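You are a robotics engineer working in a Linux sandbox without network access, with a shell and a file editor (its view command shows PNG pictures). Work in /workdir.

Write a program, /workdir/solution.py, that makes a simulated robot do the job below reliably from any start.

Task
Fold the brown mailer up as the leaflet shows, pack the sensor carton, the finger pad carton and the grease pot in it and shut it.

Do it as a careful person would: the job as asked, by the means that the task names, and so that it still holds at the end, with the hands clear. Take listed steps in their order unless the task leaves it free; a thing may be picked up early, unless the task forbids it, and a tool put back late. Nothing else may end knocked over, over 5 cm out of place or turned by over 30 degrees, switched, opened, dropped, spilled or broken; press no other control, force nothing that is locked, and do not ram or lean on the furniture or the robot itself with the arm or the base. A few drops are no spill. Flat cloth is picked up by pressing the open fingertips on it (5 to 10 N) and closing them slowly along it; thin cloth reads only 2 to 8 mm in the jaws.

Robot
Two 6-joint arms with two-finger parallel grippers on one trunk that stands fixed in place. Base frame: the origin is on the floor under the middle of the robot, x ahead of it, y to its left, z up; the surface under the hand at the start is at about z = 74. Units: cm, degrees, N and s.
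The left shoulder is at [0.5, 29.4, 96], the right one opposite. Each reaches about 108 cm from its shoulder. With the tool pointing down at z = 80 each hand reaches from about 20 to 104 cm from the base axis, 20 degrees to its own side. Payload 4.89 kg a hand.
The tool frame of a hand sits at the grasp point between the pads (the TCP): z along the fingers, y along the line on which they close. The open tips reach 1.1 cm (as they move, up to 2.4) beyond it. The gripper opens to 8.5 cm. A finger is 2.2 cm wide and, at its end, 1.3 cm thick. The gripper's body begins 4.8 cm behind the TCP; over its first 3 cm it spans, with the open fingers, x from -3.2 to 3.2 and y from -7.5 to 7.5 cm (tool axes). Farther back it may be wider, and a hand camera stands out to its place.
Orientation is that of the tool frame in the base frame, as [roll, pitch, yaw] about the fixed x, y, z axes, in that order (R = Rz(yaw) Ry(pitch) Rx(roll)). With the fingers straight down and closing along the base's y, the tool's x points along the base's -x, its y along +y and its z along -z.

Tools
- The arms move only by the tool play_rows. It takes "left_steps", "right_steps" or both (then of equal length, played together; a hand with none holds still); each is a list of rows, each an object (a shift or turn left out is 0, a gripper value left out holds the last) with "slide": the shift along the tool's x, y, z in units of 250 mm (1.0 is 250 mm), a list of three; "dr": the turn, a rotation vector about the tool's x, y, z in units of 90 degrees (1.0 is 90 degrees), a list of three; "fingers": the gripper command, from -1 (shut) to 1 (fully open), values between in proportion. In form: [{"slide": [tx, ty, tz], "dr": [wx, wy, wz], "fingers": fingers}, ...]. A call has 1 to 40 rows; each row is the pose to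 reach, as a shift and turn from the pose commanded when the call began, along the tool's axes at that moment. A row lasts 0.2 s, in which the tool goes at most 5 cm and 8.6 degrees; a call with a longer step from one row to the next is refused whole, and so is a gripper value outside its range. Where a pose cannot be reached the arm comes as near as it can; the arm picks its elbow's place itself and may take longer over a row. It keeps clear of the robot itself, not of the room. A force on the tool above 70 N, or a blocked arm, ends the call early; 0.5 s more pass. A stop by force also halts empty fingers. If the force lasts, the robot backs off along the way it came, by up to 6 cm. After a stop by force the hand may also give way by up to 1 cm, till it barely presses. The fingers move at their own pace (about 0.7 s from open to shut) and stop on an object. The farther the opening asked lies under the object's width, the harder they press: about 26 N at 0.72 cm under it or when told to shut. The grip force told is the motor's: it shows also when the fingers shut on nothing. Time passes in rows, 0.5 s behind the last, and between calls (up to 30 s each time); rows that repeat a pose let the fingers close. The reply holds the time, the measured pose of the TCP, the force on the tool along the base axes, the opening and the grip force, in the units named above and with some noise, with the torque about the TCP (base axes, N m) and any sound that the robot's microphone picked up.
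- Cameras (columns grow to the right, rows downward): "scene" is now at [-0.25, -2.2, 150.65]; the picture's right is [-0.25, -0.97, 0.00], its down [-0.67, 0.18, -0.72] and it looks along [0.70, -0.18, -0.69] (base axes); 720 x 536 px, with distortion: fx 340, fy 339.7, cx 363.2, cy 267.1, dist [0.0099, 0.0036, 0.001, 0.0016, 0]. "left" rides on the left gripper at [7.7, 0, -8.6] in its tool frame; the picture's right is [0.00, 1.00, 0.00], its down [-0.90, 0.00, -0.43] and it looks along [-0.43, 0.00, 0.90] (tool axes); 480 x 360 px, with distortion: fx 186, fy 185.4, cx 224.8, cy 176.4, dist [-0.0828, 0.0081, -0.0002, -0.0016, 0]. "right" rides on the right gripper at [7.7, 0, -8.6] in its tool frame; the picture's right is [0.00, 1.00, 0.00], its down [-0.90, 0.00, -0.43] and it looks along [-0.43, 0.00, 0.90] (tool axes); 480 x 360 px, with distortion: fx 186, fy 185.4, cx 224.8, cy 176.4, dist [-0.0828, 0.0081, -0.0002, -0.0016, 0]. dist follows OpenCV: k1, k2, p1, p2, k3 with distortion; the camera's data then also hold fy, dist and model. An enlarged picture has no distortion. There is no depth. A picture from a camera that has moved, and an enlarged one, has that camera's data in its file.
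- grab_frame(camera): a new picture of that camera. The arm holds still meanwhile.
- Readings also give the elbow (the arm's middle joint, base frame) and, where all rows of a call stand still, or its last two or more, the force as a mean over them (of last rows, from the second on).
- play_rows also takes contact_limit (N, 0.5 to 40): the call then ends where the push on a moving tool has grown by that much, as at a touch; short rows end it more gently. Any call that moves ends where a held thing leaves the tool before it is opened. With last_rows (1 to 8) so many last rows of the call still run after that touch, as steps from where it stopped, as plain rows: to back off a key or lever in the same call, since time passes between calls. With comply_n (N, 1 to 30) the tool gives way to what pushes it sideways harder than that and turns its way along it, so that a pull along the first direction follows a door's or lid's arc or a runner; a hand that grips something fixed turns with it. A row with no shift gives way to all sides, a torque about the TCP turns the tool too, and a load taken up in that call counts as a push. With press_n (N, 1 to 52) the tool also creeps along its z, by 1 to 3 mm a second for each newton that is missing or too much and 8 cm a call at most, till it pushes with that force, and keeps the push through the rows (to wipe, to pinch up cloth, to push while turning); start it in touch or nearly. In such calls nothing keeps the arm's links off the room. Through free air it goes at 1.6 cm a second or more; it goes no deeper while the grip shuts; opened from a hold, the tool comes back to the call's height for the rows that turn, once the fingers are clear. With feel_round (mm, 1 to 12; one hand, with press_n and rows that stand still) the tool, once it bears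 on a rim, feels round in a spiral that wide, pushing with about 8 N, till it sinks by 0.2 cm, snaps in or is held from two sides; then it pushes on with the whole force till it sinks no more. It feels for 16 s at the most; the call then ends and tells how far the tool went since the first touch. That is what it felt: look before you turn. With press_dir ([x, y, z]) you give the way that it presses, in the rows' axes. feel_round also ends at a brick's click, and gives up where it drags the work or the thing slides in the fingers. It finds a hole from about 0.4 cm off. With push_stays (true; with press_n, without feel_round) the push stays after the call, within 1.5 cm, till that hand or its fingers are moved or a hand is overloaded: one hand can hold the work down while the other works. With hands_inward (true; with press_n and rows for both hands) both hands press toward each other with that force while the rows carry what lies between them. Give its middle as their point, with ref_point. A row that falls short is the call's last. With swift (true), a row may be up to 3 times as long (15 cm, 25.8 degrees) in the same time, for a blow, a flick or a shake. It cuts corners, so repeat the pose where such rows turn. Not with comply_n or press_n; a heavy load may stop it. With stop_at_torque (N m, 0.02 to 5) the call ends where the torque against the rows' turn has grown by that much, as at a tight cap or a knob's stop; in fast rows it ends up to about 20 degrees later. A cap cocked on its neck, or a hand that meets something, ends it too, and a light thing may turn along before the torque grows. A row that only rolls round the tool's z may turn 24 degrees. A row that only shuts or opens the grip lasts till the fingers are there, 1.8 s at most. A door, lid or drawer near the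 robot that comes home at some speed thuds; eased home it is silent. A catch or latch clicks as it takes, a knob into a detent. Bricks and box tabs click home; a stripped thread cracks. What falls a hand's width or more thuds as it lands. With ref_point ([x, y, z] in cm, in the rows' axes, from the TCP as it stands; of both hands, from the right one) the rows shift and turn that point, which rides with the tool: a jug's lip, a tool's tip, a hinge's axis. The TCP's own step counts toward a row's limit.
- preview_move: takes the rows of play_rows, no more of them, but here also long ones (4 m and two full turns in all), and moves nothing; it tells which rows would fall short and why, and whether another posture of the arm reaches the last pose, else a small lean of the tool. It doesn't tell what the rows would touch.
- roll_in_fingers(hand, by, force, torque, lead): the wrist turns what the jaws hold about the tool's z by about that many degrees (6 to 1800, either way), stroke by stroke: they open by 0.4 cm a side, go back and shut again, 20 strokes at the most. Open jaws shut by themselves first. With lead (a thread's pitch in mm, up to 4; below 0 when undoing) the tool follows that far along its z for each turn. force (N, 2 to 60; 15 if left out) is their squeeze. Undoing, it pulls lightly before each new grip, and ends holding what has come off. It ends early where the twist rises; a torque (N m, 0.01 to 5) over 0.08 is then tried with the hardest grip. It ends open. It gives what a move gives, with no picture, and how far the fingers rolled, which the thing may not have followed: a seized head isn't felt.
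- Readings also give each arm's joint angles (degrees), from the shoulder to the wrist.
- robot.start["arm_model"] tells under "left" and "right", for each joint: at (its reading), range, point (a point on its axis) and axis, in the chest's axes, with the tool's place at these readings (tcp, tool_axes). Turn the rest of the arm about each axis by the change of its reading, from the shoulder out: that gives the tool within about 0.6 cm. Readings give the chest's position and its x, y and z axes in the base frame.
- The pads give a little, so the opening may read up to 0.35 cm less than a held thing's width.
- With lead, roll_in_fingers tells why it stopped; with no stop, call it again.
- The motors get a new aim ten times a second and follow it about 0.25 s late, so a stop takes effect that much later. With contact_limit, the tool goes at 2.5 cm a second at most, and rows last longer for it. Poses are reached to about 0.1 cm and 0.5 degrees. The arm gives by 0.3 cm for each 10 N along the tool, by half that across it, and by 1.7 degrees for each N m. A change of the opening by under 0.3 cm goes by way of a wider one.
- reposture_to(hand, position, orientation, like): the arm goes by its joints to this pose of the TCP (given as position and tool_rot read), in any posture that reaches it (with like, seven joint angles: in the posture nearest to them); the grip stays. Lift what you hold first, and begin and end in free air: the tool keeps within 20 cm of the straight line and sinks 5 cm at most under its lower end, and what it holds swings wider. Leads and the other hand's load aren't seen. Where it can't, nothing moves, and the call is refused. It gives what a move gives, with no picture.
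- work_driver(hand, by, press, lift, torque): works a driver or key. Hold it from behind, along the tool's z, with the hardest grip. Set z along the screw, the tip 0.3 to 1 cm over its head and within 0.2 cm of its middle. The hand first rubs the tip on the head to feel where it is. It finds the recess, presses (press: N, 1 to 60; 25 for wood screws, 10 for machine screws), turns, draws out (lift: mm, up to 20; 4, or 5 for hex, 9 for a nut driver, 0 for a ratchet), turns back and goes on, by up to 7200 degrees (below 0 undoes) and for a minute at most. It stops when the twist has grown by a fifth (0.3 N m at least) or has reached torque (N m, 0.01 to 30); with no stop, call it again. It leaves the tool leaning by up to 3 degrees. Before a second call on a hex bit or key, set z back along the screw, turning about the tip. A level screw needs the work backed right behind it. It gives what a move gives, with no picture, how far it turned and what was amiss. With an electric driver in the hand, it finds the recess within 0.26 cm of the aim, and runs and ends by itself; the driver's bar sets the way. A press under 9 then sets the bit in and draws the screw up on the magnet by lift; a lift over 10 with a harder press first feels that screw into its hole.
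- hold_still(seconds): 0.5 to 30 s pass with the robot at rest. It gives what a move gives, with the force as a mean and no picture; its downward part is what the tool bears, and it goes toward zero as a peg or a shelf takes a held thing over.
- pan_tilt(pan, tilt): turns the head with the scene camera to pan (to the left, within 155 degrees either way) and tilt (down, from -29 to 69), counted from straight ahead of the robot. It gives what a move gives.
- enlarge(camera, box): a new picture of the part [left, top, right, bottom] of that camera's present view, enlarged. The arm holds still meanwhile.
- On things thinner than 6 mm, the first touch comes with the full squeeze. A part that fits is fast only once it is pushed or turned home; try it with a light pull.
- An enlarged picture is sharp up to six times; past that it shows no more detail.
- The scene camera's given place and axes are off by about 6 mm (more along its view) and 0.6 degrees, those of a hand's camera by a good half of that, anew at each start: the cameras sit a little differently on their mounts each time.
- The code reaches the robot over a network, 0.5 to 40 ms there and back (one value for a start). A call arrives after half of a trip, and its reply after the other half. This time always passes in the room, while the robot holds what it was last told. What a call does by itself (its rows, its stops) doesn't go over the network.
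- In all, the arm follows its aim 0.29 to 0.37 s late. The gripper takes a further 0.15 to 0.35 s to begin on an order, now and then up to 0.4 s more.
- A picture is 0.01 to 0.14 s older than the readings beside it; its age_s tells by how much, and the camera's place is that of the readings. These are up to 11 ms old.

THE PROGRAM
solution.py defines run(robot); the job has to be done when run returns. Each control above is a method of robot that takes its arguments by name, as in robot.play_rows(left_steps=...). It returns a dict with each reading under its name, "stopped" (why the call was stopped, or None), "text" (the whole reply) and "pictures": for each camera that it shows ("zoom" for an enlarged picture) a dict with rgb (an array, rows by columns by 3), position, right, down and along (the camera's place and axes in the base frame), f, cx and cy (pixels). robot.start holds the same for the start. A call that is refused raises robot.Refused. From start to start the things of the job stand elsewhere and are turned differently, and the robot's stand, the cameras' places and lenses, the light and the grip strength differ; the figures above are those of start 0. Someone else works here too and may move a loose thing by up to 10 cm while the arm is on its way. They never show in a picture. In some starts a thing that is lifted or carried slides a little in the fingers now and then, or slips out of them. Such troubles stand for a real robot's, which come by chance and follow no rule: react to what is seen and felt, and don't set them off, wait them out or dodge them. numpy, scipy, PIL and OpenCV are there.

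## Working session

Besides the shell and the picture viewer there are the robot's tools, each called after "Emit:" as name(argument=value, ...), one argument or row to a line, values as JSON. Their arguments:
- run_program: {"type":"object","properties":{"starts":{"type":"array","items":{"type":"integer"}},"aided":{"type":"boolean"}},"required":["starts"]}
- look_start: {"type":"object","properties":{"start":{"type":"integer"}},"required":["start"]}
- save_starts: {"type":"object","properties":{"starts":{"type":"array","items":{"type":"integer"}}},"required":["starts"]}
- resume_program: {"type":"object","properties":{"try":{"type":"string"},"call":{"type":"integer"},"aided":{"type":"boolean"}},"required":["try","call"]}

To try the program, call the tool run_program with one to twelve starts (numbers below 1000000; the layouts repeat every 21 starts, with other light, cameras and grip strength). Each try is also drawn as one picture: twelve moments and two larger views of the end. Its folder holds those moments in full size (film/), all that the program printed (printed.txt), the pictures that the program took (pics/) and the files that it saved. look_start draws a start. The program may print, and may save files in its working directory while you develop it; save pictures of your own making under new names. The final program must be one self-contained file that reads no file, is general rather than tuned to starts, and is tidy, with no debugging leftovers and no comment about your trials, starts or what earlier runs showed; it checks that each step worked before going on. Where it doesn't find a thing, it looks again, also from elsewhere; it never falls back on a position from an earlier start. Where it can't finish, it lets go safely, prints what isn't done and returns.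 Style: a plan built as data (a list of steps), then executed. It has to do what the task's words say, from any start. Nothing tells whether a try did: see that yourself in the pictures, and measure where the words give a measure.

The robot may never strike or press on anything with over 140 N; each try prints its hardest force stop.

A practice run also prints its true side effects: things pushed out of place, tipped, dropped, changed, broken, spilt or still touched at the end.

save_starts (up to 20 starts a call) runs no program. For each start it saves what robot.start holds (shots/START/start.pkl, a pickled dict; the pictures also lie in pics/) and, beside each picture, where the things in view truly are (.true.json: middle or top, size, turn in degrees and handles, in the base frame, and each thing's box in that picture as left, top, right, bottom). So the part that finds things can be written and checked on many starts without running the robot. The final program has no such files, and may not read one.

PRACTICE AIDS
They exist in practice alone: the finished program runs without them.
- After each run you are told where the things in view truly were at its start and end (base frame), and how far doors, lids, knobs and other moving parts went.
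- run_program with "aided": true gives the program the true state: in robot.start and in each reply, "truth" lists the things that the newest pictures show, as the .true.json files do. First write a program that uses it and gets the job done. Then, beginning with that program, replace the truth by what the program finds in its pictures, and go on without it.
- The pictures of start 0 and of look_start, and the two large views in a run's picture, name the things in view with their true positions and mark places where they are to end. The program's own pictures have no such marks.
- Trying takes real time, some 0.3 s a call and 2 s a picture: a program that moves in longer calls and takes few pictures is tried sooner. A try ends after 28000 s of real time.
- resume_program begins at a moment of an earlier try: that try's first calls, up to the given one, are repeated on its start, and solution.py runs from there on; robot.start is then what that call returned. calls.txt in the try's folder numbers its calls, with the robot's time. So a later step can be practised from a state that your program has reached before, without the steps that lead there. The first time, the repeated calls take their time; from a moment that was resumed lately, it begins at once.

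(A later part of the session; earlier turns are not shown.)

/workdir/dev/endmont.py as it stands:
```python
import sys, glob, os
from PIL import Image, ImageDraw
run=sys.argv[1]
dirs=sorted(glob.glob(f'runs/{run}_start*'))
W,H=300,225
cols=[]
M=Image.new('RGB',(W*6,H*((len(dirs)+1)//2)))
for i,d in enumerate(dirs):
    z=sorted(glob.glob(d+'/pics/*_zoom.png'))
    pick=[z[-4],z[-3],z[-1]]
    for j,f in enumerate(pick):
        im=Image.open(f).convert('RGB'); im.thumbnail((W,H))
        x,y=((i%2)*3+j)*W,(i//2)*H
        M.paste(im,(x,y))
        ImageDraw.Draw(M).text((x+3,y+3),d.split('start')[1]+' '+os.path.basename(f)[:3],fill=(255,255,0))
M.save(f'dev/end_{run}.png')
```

Emit:
run_program(
  starts=[600,601,602,603,604,605,606,607,608,609,610,611],
  aided=false,
)

```text
start 600: the program ran to its end; ended at 1089 s after 442 calls; force stops 0; side effects: none; picture: runs/070_start600/film.png
truly, at the start (base frame, cm): brown mailer middle [64.6, 37.9, 74.1], turned -114.0 degrees; sensor carton middle [54.9, 72.5, 75.1], turned 137.0 degrees; brown mailer inside top [64.9, 37.7, 74.2], turned -114.0 degrees; finger pad carton middle [81.6, 70.8, 75.0], turned -57.0 degrees; grease pot middle [69.2, 6.8, 75.2], turned -130.0 degrees; brown mailer front wall middle [57.6, 41.1, 74.1], turned to 0.0 degrees (shut 90.0, open 0.0); brown mailer left front ear middle [62.3, 51.1, 74.1], turned to -0.0 degrees (shut 90.0, open 0.0); brown mailer right inner wall middle [57.4, 22.1, 74.1], turned to -0.0 degrees (shut 90.0, open 0.0); brown mailer right front ear middle [53.2, 30.9, 74.1], turned to -0.0 degrees (shut 90.0, open 0.0); brown mailer right wall top middle [58.6, 24.7, 74.1], turned to -0.0 degrees (shut 90.0, open 0.0); brown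 mailer left outer wall middle [69.4, 48.6, 74.1], turned to -0.0 degrees (shut 90.0, open 0.0); brown mailer left wall top middle [70.6, 51.1, 74.1], turned to -0.0 degrees (shut 90.0, open 0.0); brown mailer right back ear middle [66.9, 24.7, 74.1], turned to 0.0 degrees (shut 90.0, open 0.0); brown mailer left inner wall middle [71.7, 53.7, 74.1], turned to -0.0 degrees (shut 90.0, open 0.0); brown mailer right outer wall middle [59.8, 27.2, 74.1], turned to -0.0 degrees (shut 90.0, open 0.0); brown mailer right lid wing middle [74.5, 22.3, 74.1], turned to 0.0 degrees (shut 90.0, open 0.0)
truly, at the end (base frame, cm): brown mailer middle [61.4, 24.8, 74.1], turned -76.0 degrees; brown mailer left wall top middle [59.2, 33.4, 79.3], turned to 89.1 degrees (shut 90.0, open 0.0); brown mailer left outer wall middle [59.2, 33.7, 76.7], turned to 89.5 degrees (shut 90.0, open 0.0); brown mailer left lid wing middle [59.3, 32.8, 77.2], turned to 89.0 degrees (shut 90.0, open 0.0); brown mailer left inner wall middle [59.3, 33.2, 76.8], turned to 90.1 degrees (shut 90.0, open 0.0); brown mailer lid middle [61.4, 24.8, 79.1], turned to 90.6 degrees (shut 90.0, open 0.0); brown mailer front wall middle [56.4, 23.6, 76.7], turned to 89.0 degrees (shut 90.0, open 0.0); brown mailer tuck flap middle [56.6, 23.6, 76.6], turned to 88.9 degrees (shut 90.0, open 0.0); brown mailer back wall middle [66.3, 26.0, 76.7], turned to 91.5 degrees (shut 90.0, open 0.0); brown mailer right wall top middle [63.5, 16.2, 79.3], turned to 96.4 degrees (shut 90.0, open 0.0)
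truly, parts that move: brown mailer front wall turns from 90 (shut) to 0 (open) degrees: 0 at the start, 0 to 157.8 on the way, 89 at the end; brown mailer left front ear turns from 90 (shut) to 0 (open) degrees: -0 at the start, -60.4 to 157.6 on the way, 89.4 at the end; brown mailer right inner wall turns from 90 (shut) to 0 (open) degrees: -0 at the start, -59 to 105.2 on the way, 82.8 at the end; brown mailer right front ear turns from 90 (shut) to 0 (open) degrees: -0 at the start, -60.4 to 163.8 on the way, 89.5 at the end; brown mailer right wall top turns from 90 (shut) to 0 (open) degrees: -0 at the start, -0 to 117.3 on the way, 96.4 at the end; brown mailer left outer wall turns from 90 (shut) to 0 (open) degrees: -0 at the start, -0.3 to 89.7 on the way, 89.5 at the end; brown mailer left wall top turns from 90 (shut) to 0 (open) degrees: -0 at the start, -0 to 122.4 on the way, 89.1 at the end; brown mailer right back ear turns from 90 (shut) to 0 (open) degrees: 0 at the start, -69.3 to 156 on the way, 89.5 at the end
The mailer is folded, packed and shut.

start 601: the program ran to its end; ended at 1192 s after 486 calls; force stops 0; side effects: none; picture: runs/070_start601/film.png
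truly, at the start (base frame, cm): brown mailer middle [77.7, -16.5, 74.1], turned 70.0 degrees; sensor carton middle [84.3, 7.9, 75.1], turned -88.0 degrees; brown mailer inside top [77.4, -16.4, 74.2], turned 70.0 degrees; finger pad carton middle [96.0, 10.7, 75.0], turned 144.0 degrees; grease pot middle [51.8, -25.1, 75.2], turned -15.0 degrees; brown mailer left back ear middle [66.9, -24.3, 74.1], turned to 0.0 degrees (shut 90.0, open 0.0); brown mailer left lid wing middle [59.8, -20.8, 74.1], turned to 0.0 degrees (shut 90.0, open 0.0); brown mailer left inner wall middle [71.9, -32.8, 74.1], turned to -0.0 degrees (shut 90.0, open 0.0); brown mailer left wall top middle [72.8, -30.2, 74.1], turned to -0.0 degrees (shut 90.0, open 0.0); brown mailer left outer wall middle [73.8, -27.5, 74.1], turned to -0.0 degrees (shut 90.0, open 0.0); brown mailer right lid wing middle [66.7, -1.7, 74.1], turned to 0.0 degrees (shut 90.0, open 0.0); brown mailer left front ear middle [81.1, -29.4, 74.1], turned to -0.0 degrees (shut 90.0, open 0.0); brown mailer back wall middle [70.5, -13.9, 74.1], turned to -0.0 degrees (shut 90.0, open 0.0); brown mailer lid middle [63.3, -11.3, 74.1], turned to -0.0 degrees (shut 90.0, open 0.0); brown mailer tuck flap middle [56.5, -8.8, 74.1], turned to -0.0 degrees (shut 90.0, open 0.0); brown mailer right back ear middle [74.4, -3.5, 74.1], turned to 0.0 degrees (shut 90.0, open 0.0)
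truly, at the end (base frame, cm): brown mailer middle [54.7, -24.9, 74.1], turned -104.0 degrees; brown mailer right wall top middle [52.6, -33.5, 79.3], turned to 90.8 degrees (shut 90.0, open 0.0); brown mailer right outer wall middle [52.6, -33.7, 76.7], turned to 89.5 degrees (shut 90.0, open 0.0); brown mailer right lid wing middle [52.7, -32.9, 77.2], turned to 89.3 degrees (shut 90.0, open 0.0); brown mailer right inner wall middle [52.7, -33.2, 76.8], turned to 88.4 degrees (shut 90.0, open 0.0); brown mailer lid middle [54.7, -24.9, 79.1], turned to 90.7 degrees (shut 90.0, open 0.0); brown mailer front wall middle [49.7, -23.6, 76.7], turned to 87.5 degrees (shut 90.0, open 0.0); brown mailer tuck flap middle [49.9, -23.7, 76.6], turned to 88.8 degrees (shut 90.0, open 0.0); brown mailer back wall middle [59.6, -26.0, 76.7], turned to 91.5 degrees (shut 90.0, open 0.0); shallow arm cover middle [70.0, 62.9, 76.3], turned -135.0 degrees; brown mailer left wall top middle [56.8, -16.2, 79.3], turned to 92.1 degrees (shut 90.0, open 0.0); brown mailer left lid wing middle [56.6, -16.8, 77.2], turned to 88.8 degrees (shut 90.0, open 0.0); brown mailer left inner wall middle [56.7, -16.5, 76.8], turned to 87.1 degrees (shut 90.0, open 0.0); brown mailer left front ear middle [53.9, -15.5, 76.6], turned to 89.4 degrees (shut 90.0, open 0.0); brown mailer left outer wall middle [56.8, -16.0, 76.7], turned to 89.5 degrees (shut 90.0, open 0.0)
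truly, parts that move: brown mailer left back ear turns from 90 (shut) to 0 (open) degrees: 0 at the start, -74.7 to 148.5 on the way, 89.5 at the end; brown mailer left lid wing turns from 90 (shut) to 0 (open) degrees: 0 at the start, 0 to 149.1 on the way, 88.8 at the end; brown mailer left inner wall turns from 90 (shut) to 0 (open) degrees: -0 at the start, -63.1 to 91.8 on the way, 87.1 at the end; brown mailer left wall top turns from 90 (shut) to 0 (open) degrees: -0 at the start, -0 to 125 on the way, 92.1 at the end; brown mailer left outer wall turns from 90 (shut) to 0 (open) degrees: -0 at the start, -0.3 to 90.5 on the way, 89.5 at the end; brown mailer right lid wing turns from 90 (shut) to 0 (open) degrees: 0 at the start, 0 to 150.7 on the way, 89.3 at the end; brown mailer left front ear turns from 90 (shut) to 0 (open) degrees: -0 at the start, -61.8 to 161 on the way, 89.4 at the end; brown mailer back wall turns from 90 (shut) to 0 (open) degrees: -0 at the start, -0 to 162 on the way, 91.5 at the end
The mailer is folded, packed and shut.

start 602: the program ran to its end; ended at 1105 s after 449 calls; force stops 0; side effects: none; picture: runs/070_start602/film.png
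truly, at the start (base frame, cm): brown mailer middle [50.6, 44.7, 74.1], turned -107.0 degrees; sensor carton middle [64.1, 62.1, 75.1], turned 71.0 degrees; brown mailer inside top [50.9, 44.6, 74.2], turned -107.0 degrees; finger pad carton middle [40.8, 73.7, 75.0], turned 44.0 degrees; grease pot middle [60.9, 19.1, 75.2], turned 0.0 degrees; brown mailer right inner wall middle [45.5, 28.2, 74.1], turned to -0.0 degrees (shut 90.0, open 0.0); brown mailer right wall top middle [46.3, 30.8, 74.1], turned to -0.0 degrees (shut 90.0, open 0.0); brown mailer front wall middle [43.2, 47.0, 74.1], turned to 0.0 degrees (shut 90.0, open 0.0); brown mailer left front ear middle [46.6, 57.5, 74.1], turned to -0.0 degrees (shut 90.0, open 0.0); brown mailer right back ear middle [54.5, 32.0, 74.1], turned to 0.0 degrees (shut 90.0, open 0.0); brown mailer right outer wall middle [47.1, 33.5, 74.1], turned to -0.0 degrees (shut 90.0, open 0.0); brown mailer right front ear middle [40.1, 36.4, 74.1], turned to -0.0 degrees (shut 90.0, open 0.0); brown mailer left outer wall middle [54.0, 55.9, 74.1], turned to 0.0 degrees (shut 90.0, open 0.0); brown mailer right lid wing middle [62.4, 30.5, 74.1], turned to 0.0 degrees (shut 90.0, open 0.0); brown mailer left wall top middle [54.8, 58.6, 74.1], turned to -0.0 degrees (shut 90.0, open 0.0); brown mailer left inner wall middle [55.6, 61.3, 74.1], turned to -0.0 degrees (shut 90.0, open 0.0)
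truly, at the end (base frame, cm): brown mailer middle [46.3, 27.8, 74.1], turned -70.0 degrees; brown mailer left wall top middle [43.2, 36.1, 79.3], turned to 90.5 degrees (shut 90.0, open 0.0); brown mailer left lid wing middle [43.4, 35.4, 77.2], turned to 91.1 degrees (shut 90.0, open 0.0); brown mailer left outer wall middle [43.2, 36.3, 76.7], turned to 89.5 degrees (shut 90.0, open 0.0); brown mailer left inner wall middle [43.3, 35.8, 76.8], turned to 88.7 degrees (shut 90.0, open 0.0); brown mailer lid middle [46.3, 27.8, 79.1], turned to 90.7 degrees (shut 90.0, open 0.0); brown mailer back wall middle [51.0, 29.5, 76.7], turned to 91.5 degrees (shut 90.0, open 0.0); brown mailer tuck flap middle [41.6, 26.1, 76.6], turned to 88.8 degrees (shut 90.0, open 0.0); brown mailer front wall middle [41.4, 26.0, 76.7], turned to 88.4 degrees (shut 90.0, open 0.0); brown mailer right wall top middle [49.3, 19.4, 79.3], turned to 92.2 degrees (shut 90.0, open 0.0); brown mailer right lid wing middle [49.0, 19.9, 77.2], turned to 88.8 degrees (shut 90.0, open 0.0); brown mailer right inner wall middle [49.2, 19.7, 76.8], turned to 87.0 degrees (shut 90.0, open 0.0); brown mailer right outer wall middle [49.4, 19.2, 76.7], turned to 89.5 degrees (shut 90.0, open 0.0); mailer leaflet middle [84.5, 36.3, 87.3], turned -99.0 degrees
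truly, parts that move: brown mailer right inner wall turns from 90 (shut) to 0 (open) degrees: -0 at the start, -48.2 to 97.9 on the way, 87 at the end; brown mailer right wall top turns from 90 (shut) to 0 (open) degrees: -0 at the start, -0 to 109.9 on the way, 92.2 at the end; brown mailer front wall turns from 90 (shut) to 0 (open) degrees: 0 at the start, 0 to 154.7 on the way, 88.4 at the end; brown mailer left front ear turns from 90 (shut) to 0 (open) degrees: -0 at the start, -48.7 to 160.2 on the way, 89.4 at the end; brown mailer right back ear turns from 90 (shut) to 0 (open) degrees: 0 at the start, -73.7 to 151.5 on the way, 89.5 at the end; brown mailer right outer wall turns from 90 (shut) to 0 (open) degrees: -0 at the start, -0.3 to 90.5 on the way, 89.5 at the end; brown mailer right front ear turns from 90 (shut) to 0 (open) degrees: -0 at the start, -48.7 to 158.8 on the way, 89.5 at the end; brown mailer left outer wall turns from 90 (shut) to 0 (open) degrees: 0 at the start, -0.2 to 89.8 on the way, 89.5 at the end
The mailer is folded, packed and shut.

start 603: the program ran to its end; ended at 1214 s after 501 calls; force stops 0; side effects: none; picture: runs/070_start603/film.png
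truly, at the start (base frame, cm): brown mailer middle [82.4, -3.2, 74.1], turned 74.0 degrees; sensor carton middle [99.5, 22.4, 75.1], turned 119.0 degrees; brown mailer inside top [82.0, -3.1, 74.2], turned 74.0 degrees; finger pad carton middle [106.9, 17.7, 75.0], turned 13.0 degrees; grease pot middle [58.2, -19.6, 75.2], turned -6.0 degrees; brown mailer right lid wing middle [70.3, 10.8, 74.1], turned to 0.0 degrees (shut 90.0, open 0.0); brown mailer tuck flap middle [60.7, 3.0, 74.1], turned to -0.0 degrees (shut 90.0, open 0.0); brown mailer right back ear middle [78.2, 9.5, 74.1], turned to 0.0 degrees (shut 90.0, open 0.0); brown mailer lid middle [67.7, 1.0, 74.1], turned to -0.0 degrees (shut 90.0, open 0.0); brown mailer left lid wing middle [64.7, -8.7, 74.1], turned to 0.0 degrees (shut 90.0, open 0.0); brown mailer left inner wall middle [77.6, -19.8, 74.1], turned to -0.0 degrees (shut 90.0, open 0.0); brown mailer left back ear middle [72.1, -11.7, 74.1], turned to 0.0 degrees (shut 90.0, open 0.0); brown mailer back wall middle [75.0, -1.1, 74.1], turned to -0.0 degrees (shut 90.0, open 0.0); brown mailer left wall top middle [78.4, -17.2, 74.1], turned to -0.0 degrees (shut 90.0, open 0.0); brown mailer right inner wall middle [87.1, 13.4, 74.1], turned to 0.0 degrees (shut 90.0, open 0.0); brown mailer right wall top middle [86.4, 10.8, 74.1], turned to 0.0 degrees (shut 90.0, open 0.0)
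truly, at the end (base frame, cm): brown mailer middle [62.5, -19.0, 74.1], turned -103.0 degrees; brown mailer right wall top middle [60.4, -27.6, 79.3], turned to 89.5 degrees (shut 90.0, open 0.0); brown mailer right outer wall middle [60.4, -27.8, 76.7], turned to 89.5 degrees (shut 90.0, open 0.0); brown mailer right lid wing middle [60.5, -27.0, 77.2], turned to 89.6 degrees (shut 90.0, open 0.0); brown mailer right inner wall middle [60.5, -27.3, 76.8], turned to 89.7 degrees (shut 90.0, open 0.0); brown mailer lid middle [62.5, -19.0, 79.1], turned to 90.6 degrees (shut 90.0, open 0.0); brown mailer front wall middle [57.4, -17.8, 76.7], turned to 88.0 degrees (shut 90.0, open 0.0); brown mailer tuck flap middle [57.7, -17.8, 76.6], turned to 88.9 degrees (shut 90.0, open 0.0)
truly, parts that move: brown mailer right lid wing turns from 90 (shut) to 0 (open) degrees: 0 at the start, 0 to 151.3 on the way, 89.6 at the end; brown mailer tuck flap turns from 90 (shut) to 0 (open) degrees: -0 at the start, -2.4 to 139.1 on the way, 88.9 at the end; brown mailer right back ear turns from 90 (shut) to 0 (open) degrees: 0 at the start, -39.6 to 146.7 on the way, 89.5 at the end; brown mailer lid turns from 90 (shut) to 0 (open) degrees: -0 at the start, -71.8 to 90.9 on the way, 90.6 at the end; brown mailer left lid wing turns from 90 (shut) to 0 (open) degrees: 0 at the start, 0 to 150.7 on the way, 89.2 at the end; brown mailer left inner wall turns from 90 (shut) to 0 (open) degrees: -0 at the start, -55.2 to 105 on the way, 88 at the end; brown mailer left back ear turns from 90 (shut) to 0 (open) degrees: 0 at the start, -71.3 to 156.7 on the way, 89.5 at the end; brown mailer back wall turns from 90 (shut) to 0 (open) degrees: -0 at the start, -0 to 160.7 on the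 way, 91.5 at the end
The mailer is folded, packed and shut.

start 604: the program ran to its end; ended at 1214 s after 494 calls; force stops 0; side effects: none; picture: runs/070_start604/film.png
truly, at the start (base frame, cm): brown mailer middle [78.5, -18.5, 74.1], turned 18.0 degrees; sensor carton middle [105.7, 16.0, 75.1], turned 149.0 degrees; brown mailer inside top [78.4, -18.1, 74.2], turned 18.0 degrees; finger pad carton middle [89.1, 15.7, 75.0], turned -123.0 degrees; grease pot middle [57.0, -17.7, 75.2], turned -55.0 degrees; brown mailer left front ear middle [70.4, -29.1, 74.1], turned to -0.0 degrees (shut 90.0, open 0.0); brown mailer front wall middle [80.9, -25.7, 74.1], turned to 0.0 degrees (shut 90.0, open 0.0); brown mailer left wall top middle [64.7, -23.0, 74.1], turned to -0.0 degrees (shut 90.0, open 0.0); brown mailer left outer wall middle [67.4, -22.2, 74.1], turned to -0.0 degrees (shut 90.0, open 0.0); brown mailer left inner wall middle [62.1, -23.9, 74.1], turned to -0.0 degrees (shut 90.0, open 0.0); brown mailer tuck flap middle [71.4, 2.9, 74.1], turned to -0.0 degrees (shut 90.0, open 0.0); brown mailer left lid wing middle [64.0, -7.0, 74.1], turned to 0.0 degrees (shut 90.0, open 0.0); brown mailer lid middle [73.7, -4.0, 74.1], turned to -0.0 degrees (shut 90.0, open 0.0); brown mailer left back ear middle [65.6, -14.8, 74.1], turned to 0.0 degrees (shut 90.0, open 0.0); masking tape middle [81.5, -62.7, 75.2], turned -135.0 degrees; brown mailer right front ear middle [91.4, -22.1, 74.1], turned to -0.0 degrees (shut 90.0, open 0.0)
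truly, at the end (base frame, cm): brown mailer middle [53.7, -23.8, 74.1], turned -104.0 degrees; brown mailer right wall top middle [51.5, -32.4, 79.3], turned to 89.2 degrees (shut 90.0, open 0.0); brown mailer right outer wall middle [51.5, -32.6, 76.7], turned to 89.5 degrees (shut 90.0, open 0.0); brown mailer right lid wing middle [51.6, -31.8, 77.2], turned to 88.8 degrees (shut 90.0, open 0.0); brown mailer right inner wall middle [51.6, -32.1, 76.8], turned to 90.0 degrees (shut 90.0, open 0.0); brown mailer lid middle [53.7, -23.8, 79.1], turned to 90.7 degrees (shut 90.0, open 0.0); brown mailer back wall middle [58.6, -25.0, 76.7], turned to 91.5 degrees (shut 90.0, open 0.0); brown mailer front wall middle [48.7, -22.5, 76.7], turned to 89.0 degrees (shut 90.0, open 0.0); brown mailer tuck flap middle [48.9, -22.6, 76.6], turned to 88.8 degrees (shut 90.0, open 0.0); shallow arm cover middle [73.5, 66.5, 76.3], turned -135.0 degrees; brown mailer left wall top middle [55.8, -15.1, 79.3], turned to 94.2 degrees (shut 90.0, open 0.0); brown mailer left lid wing middle [55.6, -15.7, 77.2], turned to 89.5 degrees (shut 90.0, open 0.0)
truly, parts that move: brown mailer left front ear turns from 90 (shut) to 0 (open) degrees: -0 at the start, -62.8 to 159.6 on the way, 89.4 at the end; brown mailer front wall turns from 90 (shut) to 0 (open) degrees: 0 at the start, 0 to 158.5 on the way, 89 at the end; brown mailer left wall top turns from 90 (shut) to 0 (open) degrees: -0 at the start, -0 to 107.2 on the way, 94.2 at the end; brown mailer left outer wall turns from 90 (shut) to 0 (open) degrees: -0 at the start, -0.3 to 90.3 on the way, 89.5 at the end; brown mailer left inner wall turns from 90 (shut) to 0 (open) degrees: -0 at the start, -49.7 to 104.5 on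 the way, 85 at the end; brown mailer tuck flap turns from 90 (shut) to 0 (open) degrees: -0 at the start, -1.7 to 139.1 on the way, 88.8 at the end; brown mailer left lid wing turns from 90 (shut) to 0 (open) degrees: 0 at the start, 0 to 151.2 on the way, 89.5 at the end; brown mailer lid turns from 90 (shut) to 0 (open) degrees: -0 at the start, -72.3 to 90.9 on the way, 90.7 at the end
The finger pad carton has slipped from the fingers.
The grease pot has slipped from the fingers.
The mailer is folded, packed and shut.

start 605: the program ran to its end; ended at 1114 s after 447 calls; force stops 0; side effects: none; picture: runs/070_start605/film.png
truly, at the start (base frame, cm): brown mailer middle [49.6, 45.9, 74.1], turned 27.0 degrees; sensor carton middle [47.1, 81.9, 75.1], turned -106.0 degrees; brown mailer inside top [49.5, 46.3, 74.2], turned 27.0 degrees; finger pad carton middle [60.7, 73.9, 75.0], turned 139.0 degrees; grease pot middle [40.0, 24.4, 75.2], turned -58.0 degrees; brown mailer tuck flap middle [39.5, 66.1, 74.1], turned to -0.0 degrees (shut 90.0, open 0.0); brown mailer lid middle [42.8, 59.6, 74.1], turned to -0.0 degrees (shut 90.0, open 0.0); brown mailer left lid wing middle [33.6, 55.1, 74.1], turned to 0.0 degrees (shut 90.0, open 0.0); brown mailer right lid wing middle [51.8, 64.3, 74.1], turned to 0.0 degrees (shut 90.0, open 0.0); brown mailer left front ear middle [43.2, 34.2, 74.1], turned to -0.0 degrees (shut 90.0, open 0.0); brown mailer back wall middle [46.2, 52.8, 74.1], turned to -0.0 degrees (shut 90.0, open 0.0); brown mailer front wall middle [53.1, 39.1, 74.1], turned to 0.0 degrees (shut 90.0, open 0.0); brown mailer left back ear middle [36.4, 47.7, 74.1], turned to 0.0 degrees (shut 90.0, open 0.0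); brown mailer right back ear middle [56.1, 57.6, 74.1], turned to 0.0 degrees (shut 90.0, open 0.0)
truly, at the end (base frame, cm): brown mailer middle [47.5, 28.2, 74.1], turned -74.0 degrees; sensor carton middle [49.2, 23.1, 75.3], turned -74.0 degrees; grease pot middle [47.7, 28.5, 75.4], turned -14.0 degrees; brown mailer left wall top middle [45.0, 36.7, 79.3], turned to 91.9 degrees (shut 90.0, open 0.0); brown mailer left lid wing middle [45.1, 36.1, 77.2], turned to 88.8 degrees (shut 90.0, open 0.0); brown mailer left outer wall middle [45.0, 36.9, 76.7], turned to 89.5 degrees (shut 90.0, open 0.0); brown mailer left inner wall middle [45.1, 36.4, 76.8], turned to 87.3 degrees (shut 90.0, open 0.0); brown mailer left front ear middle [42.2, 35.9, 76.6], turned to 89.4 degrees (shut 90.0, open 0.0); brown mailer lid middle [47.5, 28.2, 79.1], turned to 90.7 degrees (shut 90.0, open 0.0); brown mailer back wall middle [52.3, 29.6, 76.7], turned to 91.5 degrees (shut 90.0, open 0.0); brown mailer tuck flap middle [42.8, 26.8, 76.6], turned to 88.8 degrees (shut 90.0, open 0.0); brown mailer front wall middle [42.5, 26.7, 76.7], turned to 88.1 degrees (shut 90.0, open 0.0); brown mailer right wall top middle [50.0, 19.7, 79.3], turned to 90.2 degrees (shut 90.0, open 0.0); brown mailer right lid wing middle [49.7, 20.2, 77.2], turned to 88.8 degrees (shut 90.0, open 0.0); brown mailer right inner wall middle [49.9, 19.9, 76.8], turned to 89.0 degrees (shut 90.0, open 0.0); brown mailer right outer wall middle [50.1, 19.5, 76.7], turned to 89.5 degrees (shut 90.0, open 0.0)
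truly, parts that move: brown mailer tuck flap turns from 90 (shut) to 0 (open) degrees: -0 at the start, -2.6 to 140 on the way, 88.8 at the end; brown mailer lid turns from 90 (shut) to 0 (open) degrees: -0 at the start, -71.8 to 90.9 on the way, 90.7 at the end; brown mailer left lid wing turns from 90 (shut) to 0 (open) degrees: 0 at the start, 0 to 146.6 on the way, 88.8 at the end; brown mailer right lid wing turns from 90 (shut) to 0 (open) degrees: 0 at the start, 0 to 148.7 on the way, 88.8 at the end; brown mailer left front ear turns from 90 (shut) to 0 (open) degrees: -0 at the start, -60.6 to 159.4 on the way, 89.4 at the end; brown mailer back wall turns from 90 (shut) to 0 (open) degrees: -0 at the start, -0 to 161.4 on the way, 91.5 at the end; brown mailer front wall turns from 90 (shut) to 0 (open) degrees: 0 at the start, 0 to 157.8 on the way, 88.1 at the end; brown mailer left back ear turns from 90 (shut) to 0 (open) degrees: 0 at the start, -40.8 to 155.8 on the way, 89.5 at the end
The mailer is folded, packed and shut.

start 606: the program ran to its end; ended at 1143 s after 457 calls; force stops 0; side effects: none; picture: runs/070_start606/film.png
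truly, at the start (base frame, cm): brown mailer middle [83.6, -2.5, 74.1], turned 146.0 degrees; sensor carton middle [93.1, 18.9, 75.1], turned -34.0 degrees; brown mailer inside top [83.3, -2.8, 74.2], turned 146.0 degrees; finger pad carton middle [103.2, 8.5, 75.0], turned 62.0 degrees; grease pot middle [68.8, -31.4, 75.2], turned -62.0 degrees; brown mailer right lid wing middle [66.5, -9.7, 74.1], turned to 0.0 degrees (shut 90.0, open 0.0); brown mailer tuck flap middle [71.0, -21.2, 74.1], turned to -0.0 degrees (shut 90.0, open 0.0); brown mailer lid middle [75.0, -15.2, 74.1], turned to -0.0 degrees (shut 90.0, open 0.0); brown mailer right inner wall middle [69.2, 7.1, 74.1], turned to -0.0 degrees (shut 90.0, open 0.0); brown mailer right back ear middle [70.2, -2.6, 74.1], turned to 0.0 degrees (shut 90.0, open 0.0); brown mailer right wall top middle [71.5, 5.6, 74.1], turned to -0.0 degrees (shut 90.0, open 0.0); brown mailer right front ear middle [78.6, 9.9, 74.1], turned to -0.0 degrees (shut 90.0, open 0.0); brown mailer back wall middle [79.3, -8.9, 74.1], turned to -0.0 degrees (shut 90.0, open 0.0); brown mailer right outer wall middle [73.9, 4.0, 74.1], turned to -0.0 degrees (shut 90.0, open 0.0); brown mailer left lid wing middle [83.4, -21.0, 74.1], turned to 0.0 degrees (shut 90.0, open 0.0)
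truly, at the end (base frame, cm): brown mailer middle [62.2, -23.2, 74.1], turned -102.0 degrees; brown mailer right wall top middle [60.4, -31.9, 79.3], turned to 91.0 degrees (shut 90.0, open 0.0); brown mailer right outer wall middle [60.4, -32.1, 76.7], turned to 89.5 degrees (shut 90.0, open 0.0); brown mailer right lid wing middle [60.4, -31.3, 77.2], turned to 89.2 degrees (shut 90.0, open 0.0); brown mailer right inner wall middle [60.5, -31.6, 76.8], turned to 88.2 degrees (shut 90.0, open 0.0); brown mailer lid middle [62.2, -23.2, 79.1], turned to 90.7 degrees (shut 90.0, open 0.0); brown mailer front wall middle [57.2, -22.1, 76.7], turned to 89.0 degrees (shut 90.0, open 0.0); brown mailer tuck flap middle [57.4, -22.2, 76.6], turned to 88.9 degrees (shut 90.0, open 0.0); brown mailer back wall middle [67.1, -24.2, 76.7], turned to 91.5 degrees (shut 90.0, open 0.0); shallow arm cover middle [77.1, 62.9, 76.3], turned -135.0 degrees
truly, parts that move: brown mailer right lid wing turns from 90 (shut) to 0 (open) degrees: 0 at the start, 0 to 150.8 on the way, 89.2 at the end; brown mailer tuck flap turns from 90 (shut) to 0 (open) degrees: -0 at the start, -0.8 to 138.9 on the way, 88.9 at the end; brown mailer lid turns from 90 (shut) to 0 (open) degrees: -0 at the start, -68.3 to 90.9 on the way, 90.7 at the end; brown mailer right inner wall turns from 90 (shut) to 0 (open) degrees: -0 at the start, -49 to 105.1 on the way, 88.2 at the end; brown mailer right back ear turns from 90 (shut) to 0 (open) degrees: 0 at the start, -32.3 to 158.4 on the way, 89.5 at the end; brown mailer right wall top turns from 90 (shut) to 0 (open) degrees: -0 at the start, -0 to 110.2 on the way, 91 at the end; brown mailer right front ear turns from 90 (shut) to 0 (open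) degrees: -0 at the start, -61 to 157.1 on the way, 89.4 at the end; brown mailer back wall turns from 90 (shut) to 0 (open) degrees: -0 at the start, -0 to 157.6 on the way, 91.5 at the end
The mailer is folded, packed and shut.

start 607: the program ran to its end; ended at 1125 s after 464 calls; force stops 0; side effects: none; picture: runs/070_start607/film.png
truly, at the start (base frame, cm): brown mailer middle [71.7, -23.9, 74.1], turned 14.0 degrees; sensor carton middle [81.5, 5.7, 75.1], turned -17.0 degrees; brown mailer inside top [71.6, -23.5, 74.2], turned 14.0 degrees; finger pad carton middle [100.4, 8.3, 75.0], turned -123.0 degrees; grease pot middle [50.5, -30.8, 75.2], turned -150.0 degrees; brown mailer left front ear middle [62.8, -33.8, 74.1], turned to -0.0 degrees (shut 90.0, open 0.0); brown mailer tuck flap middle [66.4, -2.0, 74.1], turned to -0.0 degrees (shut 90.0, open 0.0); brown mailer left inner wall middle [54.9, -28.0, 74.1], turned to -0.0 degrees (shut 90.0, open 0.0); brown mailer left wall top middle [57.6, -27.3, 74.1], turned to -0.0 degrees (shut 90.0, open 0.0); brown mailer left outer wall middle [60.4, -26.7, 74.1], turned to -0.0 degrees (shut 90.0, open 0.0); brown mailer left lid wing middle [58.2, -11.3, 74.1], turned to 0.0 degrees (shut 90.0, open 0.0); brown mailer lid middle [68.1, -9.1, 74.1], turned to -0.0 degrees (shut 90.0, open 0.0); brown mailer front wall middle [73.5, -31.4, 74.1], turned to 0.0 degrees (shut 90.0, open 0.0); brown mailer left back ear middle [59.2, -19.2, 74.1], turned to 0.0 degrees (shut 90.0, open 0.0); brown mailer right lid wing middle [78.0, -6.5, 74.1], turned to 0.0 degrees (shut 90.0, open 0.0); brown mailer back wall middle [69.9, -16.4, 74.1], turned to -0.0 degrees (shut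 90.0, open 0.0)
truly, at the end (base frame, cm): brown mailer middle [63.3, -17.5, 74.1], turned -99.0 degrees; brown mailer right wall top middle [61.9, -26.3, 79.3], turned to 89.1 degrees (shut 90.0, open 0.0); brown mailer right outer wall middle [61.9, -26.5, 76.7], turned to 89.5 degrees (shut 90.0, open 0.0); brown mailer right lid wing middle [61.9, -25.7, 77.2], turned to 88.8 degrees (shut 90.0, open 0.0); brown mailer right inner wall middle [62.0, -26.0, 76.8], turned to 90.1 degrees (shut 90.0, open 0.0); shallow arm cover middle [73.5, 66.5, 76.3], turned -135.0 degrees; brown mailer lid middle [63.3, -17.5, 79.1], turned to 90.7 degrees (shut 90.0, open 0.0); brown mailer front wall middle [58.2, -16.7, 76.7], turned to 88.5 degrees (shut 90.0, open 0.0); brown mailer tuck flap middle [58.5, -16.7, 76.6], turned to 88.8 degrees (shut 90.0, open 0.0)
truly, parts that move: brown mailer left front ear turns from 90 (shut) to 0 (open) degrees: -0 at the start, -60.5 to 161.7 on the way, 89.4 at the end; brown mailer tuck flap turns from 90 (shut) to 0 (open) degrees: -0 at the start, -2.4 to 140.9 on the way, 88.8 at the end; brown mailer left inner wall turns from 90 (shut) to 0 (open) degrees: -0 at the start, -40.9 to 106.2 on the way, 85.8 at the end; brown mailer left wall top turns from 90 (shut) to 0 (open) degrees: -0 at the start, -0 to 107.9 on the way, 93.4 at the end; brown mailer left outer wall turns from 90 (shut) to 0 (open) degrees: -0 at the start, -0.3 to 89.8 on the way, 89.5 at the end; brown mailer left lid wing turns from 90 (shut) to 0 (open) degrees: 0 at the start, 0 to 150.3 on the way, 88.9 at the end; brown mailer lid turns from 90 (shut) to 0 (open) degrees: -0 at the start, -73.5 to 90.9 on the way, 90.7 at the end; brown mailer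 front wall turns from 90 (shut) to 0 (open) degrees: 0 at the start, 0 to 157.8 on the way, 88.5 at the end
The mailer is folded, packed and shut.

start 608: the program ran to its end; ended at 1225 s after 508 calls; force stops 0; side effects: none; picture: runs/070_start608/film.png
truly, at the start (base frame, cm): brown mailer middle [64.6, -10.8, 74.1], turned -139.0 degrees; sensor carton middle [91.7, 11.7, 75.1], turned 118.0 degrees; brown mailer inside top [64.8, -11.1, 74.2], turned -139.0 degrees; finger pad carton middle [89.4, -2.0, 75.0], turned 8.0 degrees; grease pot middle [62.2, -35.2, 75.2], turned 171.0 degrees; brown mailer left front ear middle [68.0, 2.1, 74.1], turned to -0.0 degrees (shut 90.0, open 0.0); brown mailer right lid wing middle [66.9, -29.1, 74.1], turned to 0.0 degrees (shut 90.0, open 0.0); brown mailer front wall middle [59.6, -5.0, 74.1], turned to 0.0 degrees (shut 90.0, open 0.0); brown mailer left wall top middle [75.6, -1.3, 74.1], turned to -0.0 degrees (shut 90.0, open 0.0); brown mailer left outer wall middle [73.4, -3.2, 74.1], turned to -0.0 degrees (shut 90.0, open 0.0); brown mailer left inner wall middle [77.7, 0.5, 74.1], turned to -0.0 degrees (shut 90.0, open 0.0); brown mailer right back ear middle [61.1, -23.7, 74.1], turned to 0.0 degrees (shut 90.0, open 0.0); brown mailer tuck flap middle [79.2, -27.9, 74.1], turned to -0.0 degrees (shut 90.0, open 0.0); brown mailer lid middle [74.5, -22.4, 74.1], turned to -0.0 degrees (shut 90.0, open 0.0); mailer leaflet middle [93.5, -39.0, 87.3], turned -128.0 degrees; brown mailer right inner wall middle [51.4, -22.0, 74.1], turned to -0.0 degrees (shut 90.0, open 0.0)
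truly, at the end (base frame, cm): brown mailer middle [53.7, -22.9, 74.1], turned -102.0 degrees; brown mailer right wall top middle [51.8, -31.6, 79.3], turned to 92.0 degrees (shut 90.0, open 0.0); brown mailer right outer wall middle [51.8, -31.8, 76.7], turned to 89.5 degrees (shut 90.0, open 0.0); brown mailer right lid wing middle [51.9, -31.0, 77.2], turned to 88.8 degrees (shut 90.0, open 0.0); brown mailer right inner wall middle [51.9, -31.3, 76.8], turned to 87.2 degrees (shut 90.0, open 0.0); shallow arm cover middle [66.5, 59.4, 76.3], turned -135.0 degrees; brown mailer lid middle [53.7, -22.9, 79.1], turned to 90.7 degrees (shut 90.0, open 0.0); brown mailer front wall middle [48.7, -21.8, 76.7], turned to 89.0 degrees (shut 90.0, open 0.0); brown mailer tuck flap middle [48.9, -21.9, 76.6], turned to 88.8 degrees (shut 90.0, open 0.0); brown mailer back wall middle [58.6, -24.0, 76.7], turned to 91.5 degrees (shut 90.0, open 0.0); brown mailer left wall top middle [55.6, -14.2, 79.3], turned to 92.9 degrees (shut 90.0, open 0.0); masking tape middle [74.5, -69.8, 75.2], turned -135.0 degrees
truly, parts that move: brown mailer left front ear turns from 90 (shut) to 0 (open) degrees: -0 at the start, -49.2 to 162 on the way, 89.4 at the end; brown mailer right lid wing turns from 90 (shut) to 0 (open) degrees: 0 at the start, 0 to 148.7 on the way, 88.8 at the end; brown mailer front wall turns from 90 (shut) to 0 (open) degrees: 0 at the start, 0 to 154.8 on the way, 89 at the end; brown mailer left wall top turns from 90 (shut) to 0 (open) degrees: -0 at the start, -0 to 100.3 on the way, 92.9 at the end; brown mailer left outer wall turns from 90 (shut) to 0 (open) degrees: -0 at the start, -0.2 to 90.7 on the way, 89.5 at the end; brown mailer left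 inner wall turns from 90 (shut) to 0 (open) degrees: -0 at the start, -33.3 to 107.3 on the way, 86.3 at the end; brown mailer right back ear turns from 90 (shut) to 0 (open) degrees: 0 at the start, -40.7 to 150.5 on the way, 89.5 at the end; brown mailer tuck flap turns from 90 (shut) to 0 (open) degrees: -0 at the start, -3.7 to 138.4 on the way, 88.8 at the end
The mailer is folded, packed and shut.

start 609: the program ran to its end; ended at 1260 s after 503 calls; force stops 1, the hardest at 70 N; side effects: none; picture: runs/070_start609/film.png
truly, at the start (base frame, cm): brown mailer middle [76.9, -23.4, 74.1], turned 18.0 degrees; sensor carton middle [96.7, 7.2, 75.1], turned 80.0 degrees; brown mailer inside top [76.8, -23.1, 74.2], turned 18.0 degrees; finger pad carton middle [100.7, -6.7, 75.0], turned -49.0 degrees; grease pot middle [56.5, -39.6, 75.2], turned 38.0 degrees; brown mailer left inner wall middle [60.4, -28.8, 74.1], turned to -0.0 degrees (shut 90.0, open 0.0); brown mailer left wall top middle [63.1, -27.9, 74.1], turned to -0.0 degrees (shut 90.0, open 0.0); brown mailer left front ear middle [68.7, -34.0, 74.1], turned to -0.0 degrees (shut 90.0, open 0.0); brown mailer left outer wall middle [65.8, -27.0, 74.1], turned to -0.0 degrees (shut 90.0, open 0.0); brown mailer left back ear middle [64.1, -19.7, 74.1], turned to 0.0 degrees (shut 90.0, open 0.0); brown mailer tuck flap middle [69.9, -2.0, 74.1], turned to -0.0 degrees (shut 90.0, open 0.0); brown mailer front wall middle [79.2, -30.7, 74.1], turned to 0.0 degrees (shut 90.0, open 0.0); brown mailer left lid wing middle [62.5, -11.9, 74.1], turned to 0.0 degrees (shut 90.0, open 0.0); brown mailer lid middle [72.2, -8.9, 74.1], turned to -0.0 degrees (shut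 90.0, open 0.0); brown mailer back wall middle [74.5, -16.1, 74.1], turned to -0.0 degrees (shut 90.0, open 0.0); brown mailer right lid wing middle [81.8, -5.6, 74.1], turned to 0.0 degrees (shut 90.0, open 0.0)
truly, at the end (base frame, cm): brown mailer middle [60.5, -25.5, 74.1], turned -100.0 degrees; brown mailer right wall top middle [58.9, -34.2, 79.3], turned to 93.6 degrees (shut 90.0, open 0.0); brown mailer right outer wall middle [58.9, -34.4, 76.7], turned to 89.5 degrees (shut 90.0, open 0.0); brown mailer right lid wing middle [58.9, -33.6, 77.2], turned to 88.8 degrees (shut 90.0, open 0.0); brown mailer right inner wall middle [59.0, -33.9, 76.7], turned to 85.6 degrees (shut 90.0, open 0.0); brown mailer lid middle [60.4, -25.5, 79.1], turned to 90.7 degrees (shut 90.0, open 0.0); brown mailer front wall middle [55.4, -24.6, 76.7], turned to 89.0 degrees (shut 90.0, open 0.0); brown mailer tuck flap middle [55.6, -24.6, 76.6], turned to 88.8 degrees (shut 90.0, open 0.0); shallow arm cover middle [73.5, 59.4, 76.3], turned -135.0 degrees; brown mailer back wall middle [65.4, -26.3, 76.7], turned to 91.5 degrees (shut 90.0, open 0.0); brown mailer left wall top middle [62.0, -16.7, 79.3], turned to 89.9 degrees (shut 90.0, open 0.0); brown mailer left lid wing middle [61.8, -17.3, 77.2], turned to 88.8 degrees (shut 90.0, open 0.0)
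truly, parts that move: brown mailer left inner wall turns from 90 (shut) to 0 (open) degrees: -0 at the start, -37.1 to 98.1 on the way, 89.3 at the end; brown mailer left wall top turns from 90 (shut) to 0 (open) degrees: -0 at the start, -0 to 110.3 on the way, 89.9 at the end; brown mailer left front ear turns from 90 (shut) to 0 (open) degrees: -0 at the start, -53.9 to 157.7 on the way, 89.4 at the end; brown mailer left outer wall turns from 90 (shut) to 0 (open) degrees: -0 at the start, -0.3 to 90 on the way, 89.5 at the end; brown mailer left back ear turns from 90 (shut) to 0 (open) degrees: 0 at the start, -77.6 to 150.6 on the way, 89.5 at the end; brown mailer tuck flap turns from 90 (shut) to 0 (open) degrees: -0 at the start, -2.6 to 138.3 on the way, 88.8 at the end; brown mailer front wall turns from 90 (shut) to 0 (open) degrees: 0 at the start, 0 to 156 on the way, 89 at the end; brown mailer left lid wing turns from 90 (shut) to 0 (open) degrees: 0 at the start, 0 to 146.5 on the way, 88.8 at the end
Trying to lock the left side wall: stopped in row 3 (right hand): the force on the tool passed its limit at 70 N (the readings are from after the stop); the commanded pose is now the measured one.
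The mailer is folded, packed and shut.

start 610: the program ran to its end; ended at 1187 s after 473 calls; force stops 0; side effects: none; picture: runs/070_start610/film.png
truly, at the start (base frame, cm): brown mailer middle [79.1, -15.7, 74.1], turned -148.0 degrees; sensor carton middle [98.4, -2.7, 75.1], turned -44.0 degrees; brown mailer inside top [79.3, -16.1, 74.2], turned -148.0 degrees; finger pad carton middle [104.3, -12.3, 75.0], turned -82.0 degrees; grease pot middle [59.4, -43.9, 75.2], turned -5.0 degrees; brown mailer front wall middle [75.0, -9.2, 74.1], turned to 0.0 degrees (shut 90.0, open 0.0); brown mailer right inner wall middle [64.4, -24.9, 74.1], turned to -0.0 degrees (shut 90.0, open 0.0); brown mailer right front ear middle [65.7, -15.2, 74.1], turned to -0.0 degrees (shut 90.0, open 0.0); brown mailer left front ear middle [84.5, -3.5, 74.1], turned to -0.0 degrees (shut 90.0, open 0.0); brown mailer right wall top middle [66.7, -23.4, 74.1], turned to -0.0 degrees (shut 90.0, open 0.0); brown mailer right back ear middle [73.7, -28.0, 74.1], turned to 0.0 degrees (shut 90.0, open 0.0); brown mailer right outer wall middle [69.1, -21.9, 74.1], turned to -0.0 degrees (shut 90.0, open 0.0); brown mailer right lid wing middle [78.6, -34.2, 74.1], turned to 0.0 degrees (shut 90.0, open 0.0); brown mailer left outer wall middle [89.0, -9.6, 74.1], turned to -0.0 degrees (shut 90.0, open 0.0); brown mailer left wall top middle [91.4, -8.1, 74.1], turned to -0.0 degrees (shut 90.0, open 0.0); brown mailer left inner wall middle [93.8, -6.6, 74.1], turned to -0.0 degrees (shut 90.0, open 0.0)
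truly, at the end (base frame, cm): brown mailer middle [64.0, -27.2, 74.1], turned -107.0 degrees; brown mailer right wall top middle [61.5, -35.7, 79.3], turned to 89.0 degrees (shut 90.0, open 0.0); brown mailer right outer wall middle [61.4, -35.9, 76.7], turned to 89.5 degrees (shut 90.0, open 0.0); brown mailer right lid wing middle [61.5, -35.1, 77.2], turned to 88.8 degrees (shut 90.0, open 0.0); brown mailer right inner wall middle [61.6, -35.4, 76.8], turned to 90.2 degrees (shut 90.0, open 0.0); brown mailer lid middle [64.0, -27.1, 79.1], turned to 90.8 degrees (shut 90.0, open 0.0); brown mailer front wall middle [59.1, -25.7, 76.7], turned to 89.0 degrees (shut 90.0, open 0.0); brown mailer tuck flap middle [59.3, -25.7, 76.6], turned to 88.8 degrees (shut 90.0, open 0.0); shallow arm cover middle [73.5, 52.3, 76.3], turned -135.0 degrees; brown mailer back wall middle [68.9, -28.6, 76.7], turned to 91.5 degrees (shut 90.0, open 0.0); brown mailer left wall top middle [66.6, -18.7, 79.3], turned to 92.8 degrees (shut 90.0, open 0.0)
truly, parts that move: brown mailer front wall turns from 90 (shut) to 0 (open) degrees: 0 at the start, 0 to 157.3 on the way, 89 at the end; brown mailer right inner wall turns from 90 (shut) to 0 (open) degrees: -0 at the start, -36.1 to 99.4 on the way, 90.2 at the end; brown mailer right front ear turns from 90 (shut) to 0 (open) degrees: -0 at the start, -58.5 to 151.9 on the way, 89.4 at the end; brown mailer left front ear turns from 90 (shut) to 0 (open) degrees: -0 at the start, -58.5 to 157.5 on the way, 89.4 at the end; brown mailer right wall top turns from 90 (shut) to 0 (open) degrees: -0 at the start, -0 to 103 on the way, 89 at the end; brown mailer right back ear turns from 90 (shut) to 0 (open) degrees: 0 at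 the start, -40.3 to 152.2 on the way, 89.5 at the end; brown mailer right outer wall turns from 90 (shut) to 0 (open) degrees: -0 at the start, -0.3 to 89.6 on the way, 89.5 at the end; brown mailer right lid wing turns from 90 (shut) to 0 (open) degrees: 0 at the start, 0 to 147.4 on the way, 88.8 at the end
The mailer is folded, packed and shut.

start 611: the program ran to its end; ended at 1089 s after 444 calls; force stops 0; side effects: none; picture: runs/070_start611/film.png
truly, at the start (base frame, cm): brown mailer middle [55.7, 56.0, 74.1], turned -136.0 degrees; sensor carton middle [47.3, 74.8, 75.1], turned 6.0 degrees; brown mailer inside top [55.9, 55.7, 74.2], turned -136.0 degrees; finger pad carton middle [59.7, 80.1, 75.0], turned 99.0 degrees; grease pot middle [47.0, 13.1, 75.2], turned -55.0 degrees; brown mailer front wall middle [50.4, 61.6, 74.1], turned to 0.0 degrees (shut 90.0, open 0.0); brown mailer right front ear middle [42.5, 53.9, 74.1], turned to -0.0 degrees (shut 90.0, open 0.0); brown mailer left front ear middle [58.5, 69.1, 74.1], turned to -0.0 degrees (shut 90.0, open 0.0); brown mailer right outer wall middle [47.2, 48.0, 74.1], turned to -0.0 degrees (shut 90.0, open 0.0); brown mailer right wall top middle [45.1, 46.0, 74.1], turned to -0.0 degrees (shut 90.0, open 0.0); brown mailer left outer wall middle [64.1, 64.1, 74.1], turned to -0.0 degrees (shut 90.0, open 0.0); brown mailer right lid wing middle [58.9, 37.8, 74.1], turned to 0.0 degrees (shut 90.0, open 0.0); brown mailer right inner wall middle [43.1, 44.1, 74.1], turned to -0.0 degrees (shut 90.0, open 0.0); shallow arm cover middle [0.0, 99.0, 76.3], turned -90.0 degrees; brown mailer left wall top middle [66.2, 66.0, 74.1], turned to -0.0 degrees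 (shut 90.0, open 0.0); brown mailer left inner wall middle [68.2, 68.0, 74.1], turned to -0.0 degrees (shut 90.0, open 0.0)
truly, at the end (base frame, cm): brown mailer middle [52.3, 25.8, 74.1], turned -75.0 degrees; sensor carton middle [54.0, 20.9, 75.3], turned -75.0 degrees; grease pot middle [52.6, 26.2, 75.4], turned -13.0 degrees; brown mailer left wall top middle [50.0, 34.3, 79.3], turned to 89.4 degrees (shut 90.0, open 0.0); brown mailer left outer wall middle [50.0, 34.6, 76.7], turned to 89.5 degrees (shut 90.0, open 0.0); brown mailer left lid wing middle [50.1, 33.7, 77.2], turned to 88.8 degrees (shut 90.0, open 0.0); brown mailer left inner wall middle [50.1, 34.1, 76.8], turned to 89.8 degrees (shut 90.0, open 0.0); brown mailer left front ear middle [47.1, 33.5, 76.6], turned to 89.4 degrees (shut 90.0, open 0.0); brown mailer lid middle [52.3, 25.8, 79.1], turned to 90.7 degrees (shut 90.0, open 0.0); brown mailer back wall middle [57.2, 27.1, 76.7], turned to 91.5 degrees (shut 90.0, open 0.0); brown mailer tuck flap middle [47.5, 24.5, 76.6], turned to 88.8 degrees (shut 90.0, open 0.0); brown mailer front wall middle [47.3, 24.4, 76.7], turned to 88.1 degrees (shut 90.0, open 0.0); brown mailer right wall top middle [54.6, 17.2, 79.3], turned to 89.4 degrees (shut 90.0, open 0.0); brown mailer right lid wing middle [54.4, 17.8, 77.2], turned to 90.1 degrees (shut 90.0, open 0.0); brown mailer right inner wall middle [54.6, 17.5, 76.8], turned to 89.8 degrees (shut 90.0, open 0.0); brown mailer right outer wall middle [54.7, 17.0, 76.7], turned to 89.5 degrees (shut 90.0, open 0.0)
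truly, parts that move: brown mailer front wall turns from 90 (shut) to 0 (open) degrees: 0 at the start, 0 to 153.3 on the way, 88.1 at the end; brown mailer right front ear turns from 90 (shut) to 0 (open) degrees: -0 at the start, -42.9 to 158.2 on the way, 89.4 at the end; brown mailer left front ear turns from 90 (shut) to 0 (open) degrees: -0 at the start, -42.9 to 160.2 on the way, 89.4 at the end; brown mailer right outer wall turns from 90 (shut) to 0 (open) degrees: -0 at the start, -0.3 to 90.4 on the way, 89.5 at the end; brown mailer right wall top turns from 90 (shut) to 0 (open) degrees: -0 at the start, -0 to 107.1 on the way, 89.4 at the end; brown mailer left outer wall turns from 90 (shut) to 0 (open) degrees: -0 at the start, -0.3 to 90 on the way, 89.5 at the end; brown mailer right lid wing turns from 90 (shut) to 0 (open) degrees: 0 at the start, 0 to 152.4 on the way, 90.1 at the end; brown mailer right inner wall turns from 90 (shut) to 0 (open) degrees: -0 at the start, -40.9 to 101.8 on the way, 89.8 at the end
The mailer is folded, packed and shut.
```

```bash
cd /workdir && python3 dev/endmont.py 070 && ls dev/end_070.png
```

```text
dev/end_070.png
```

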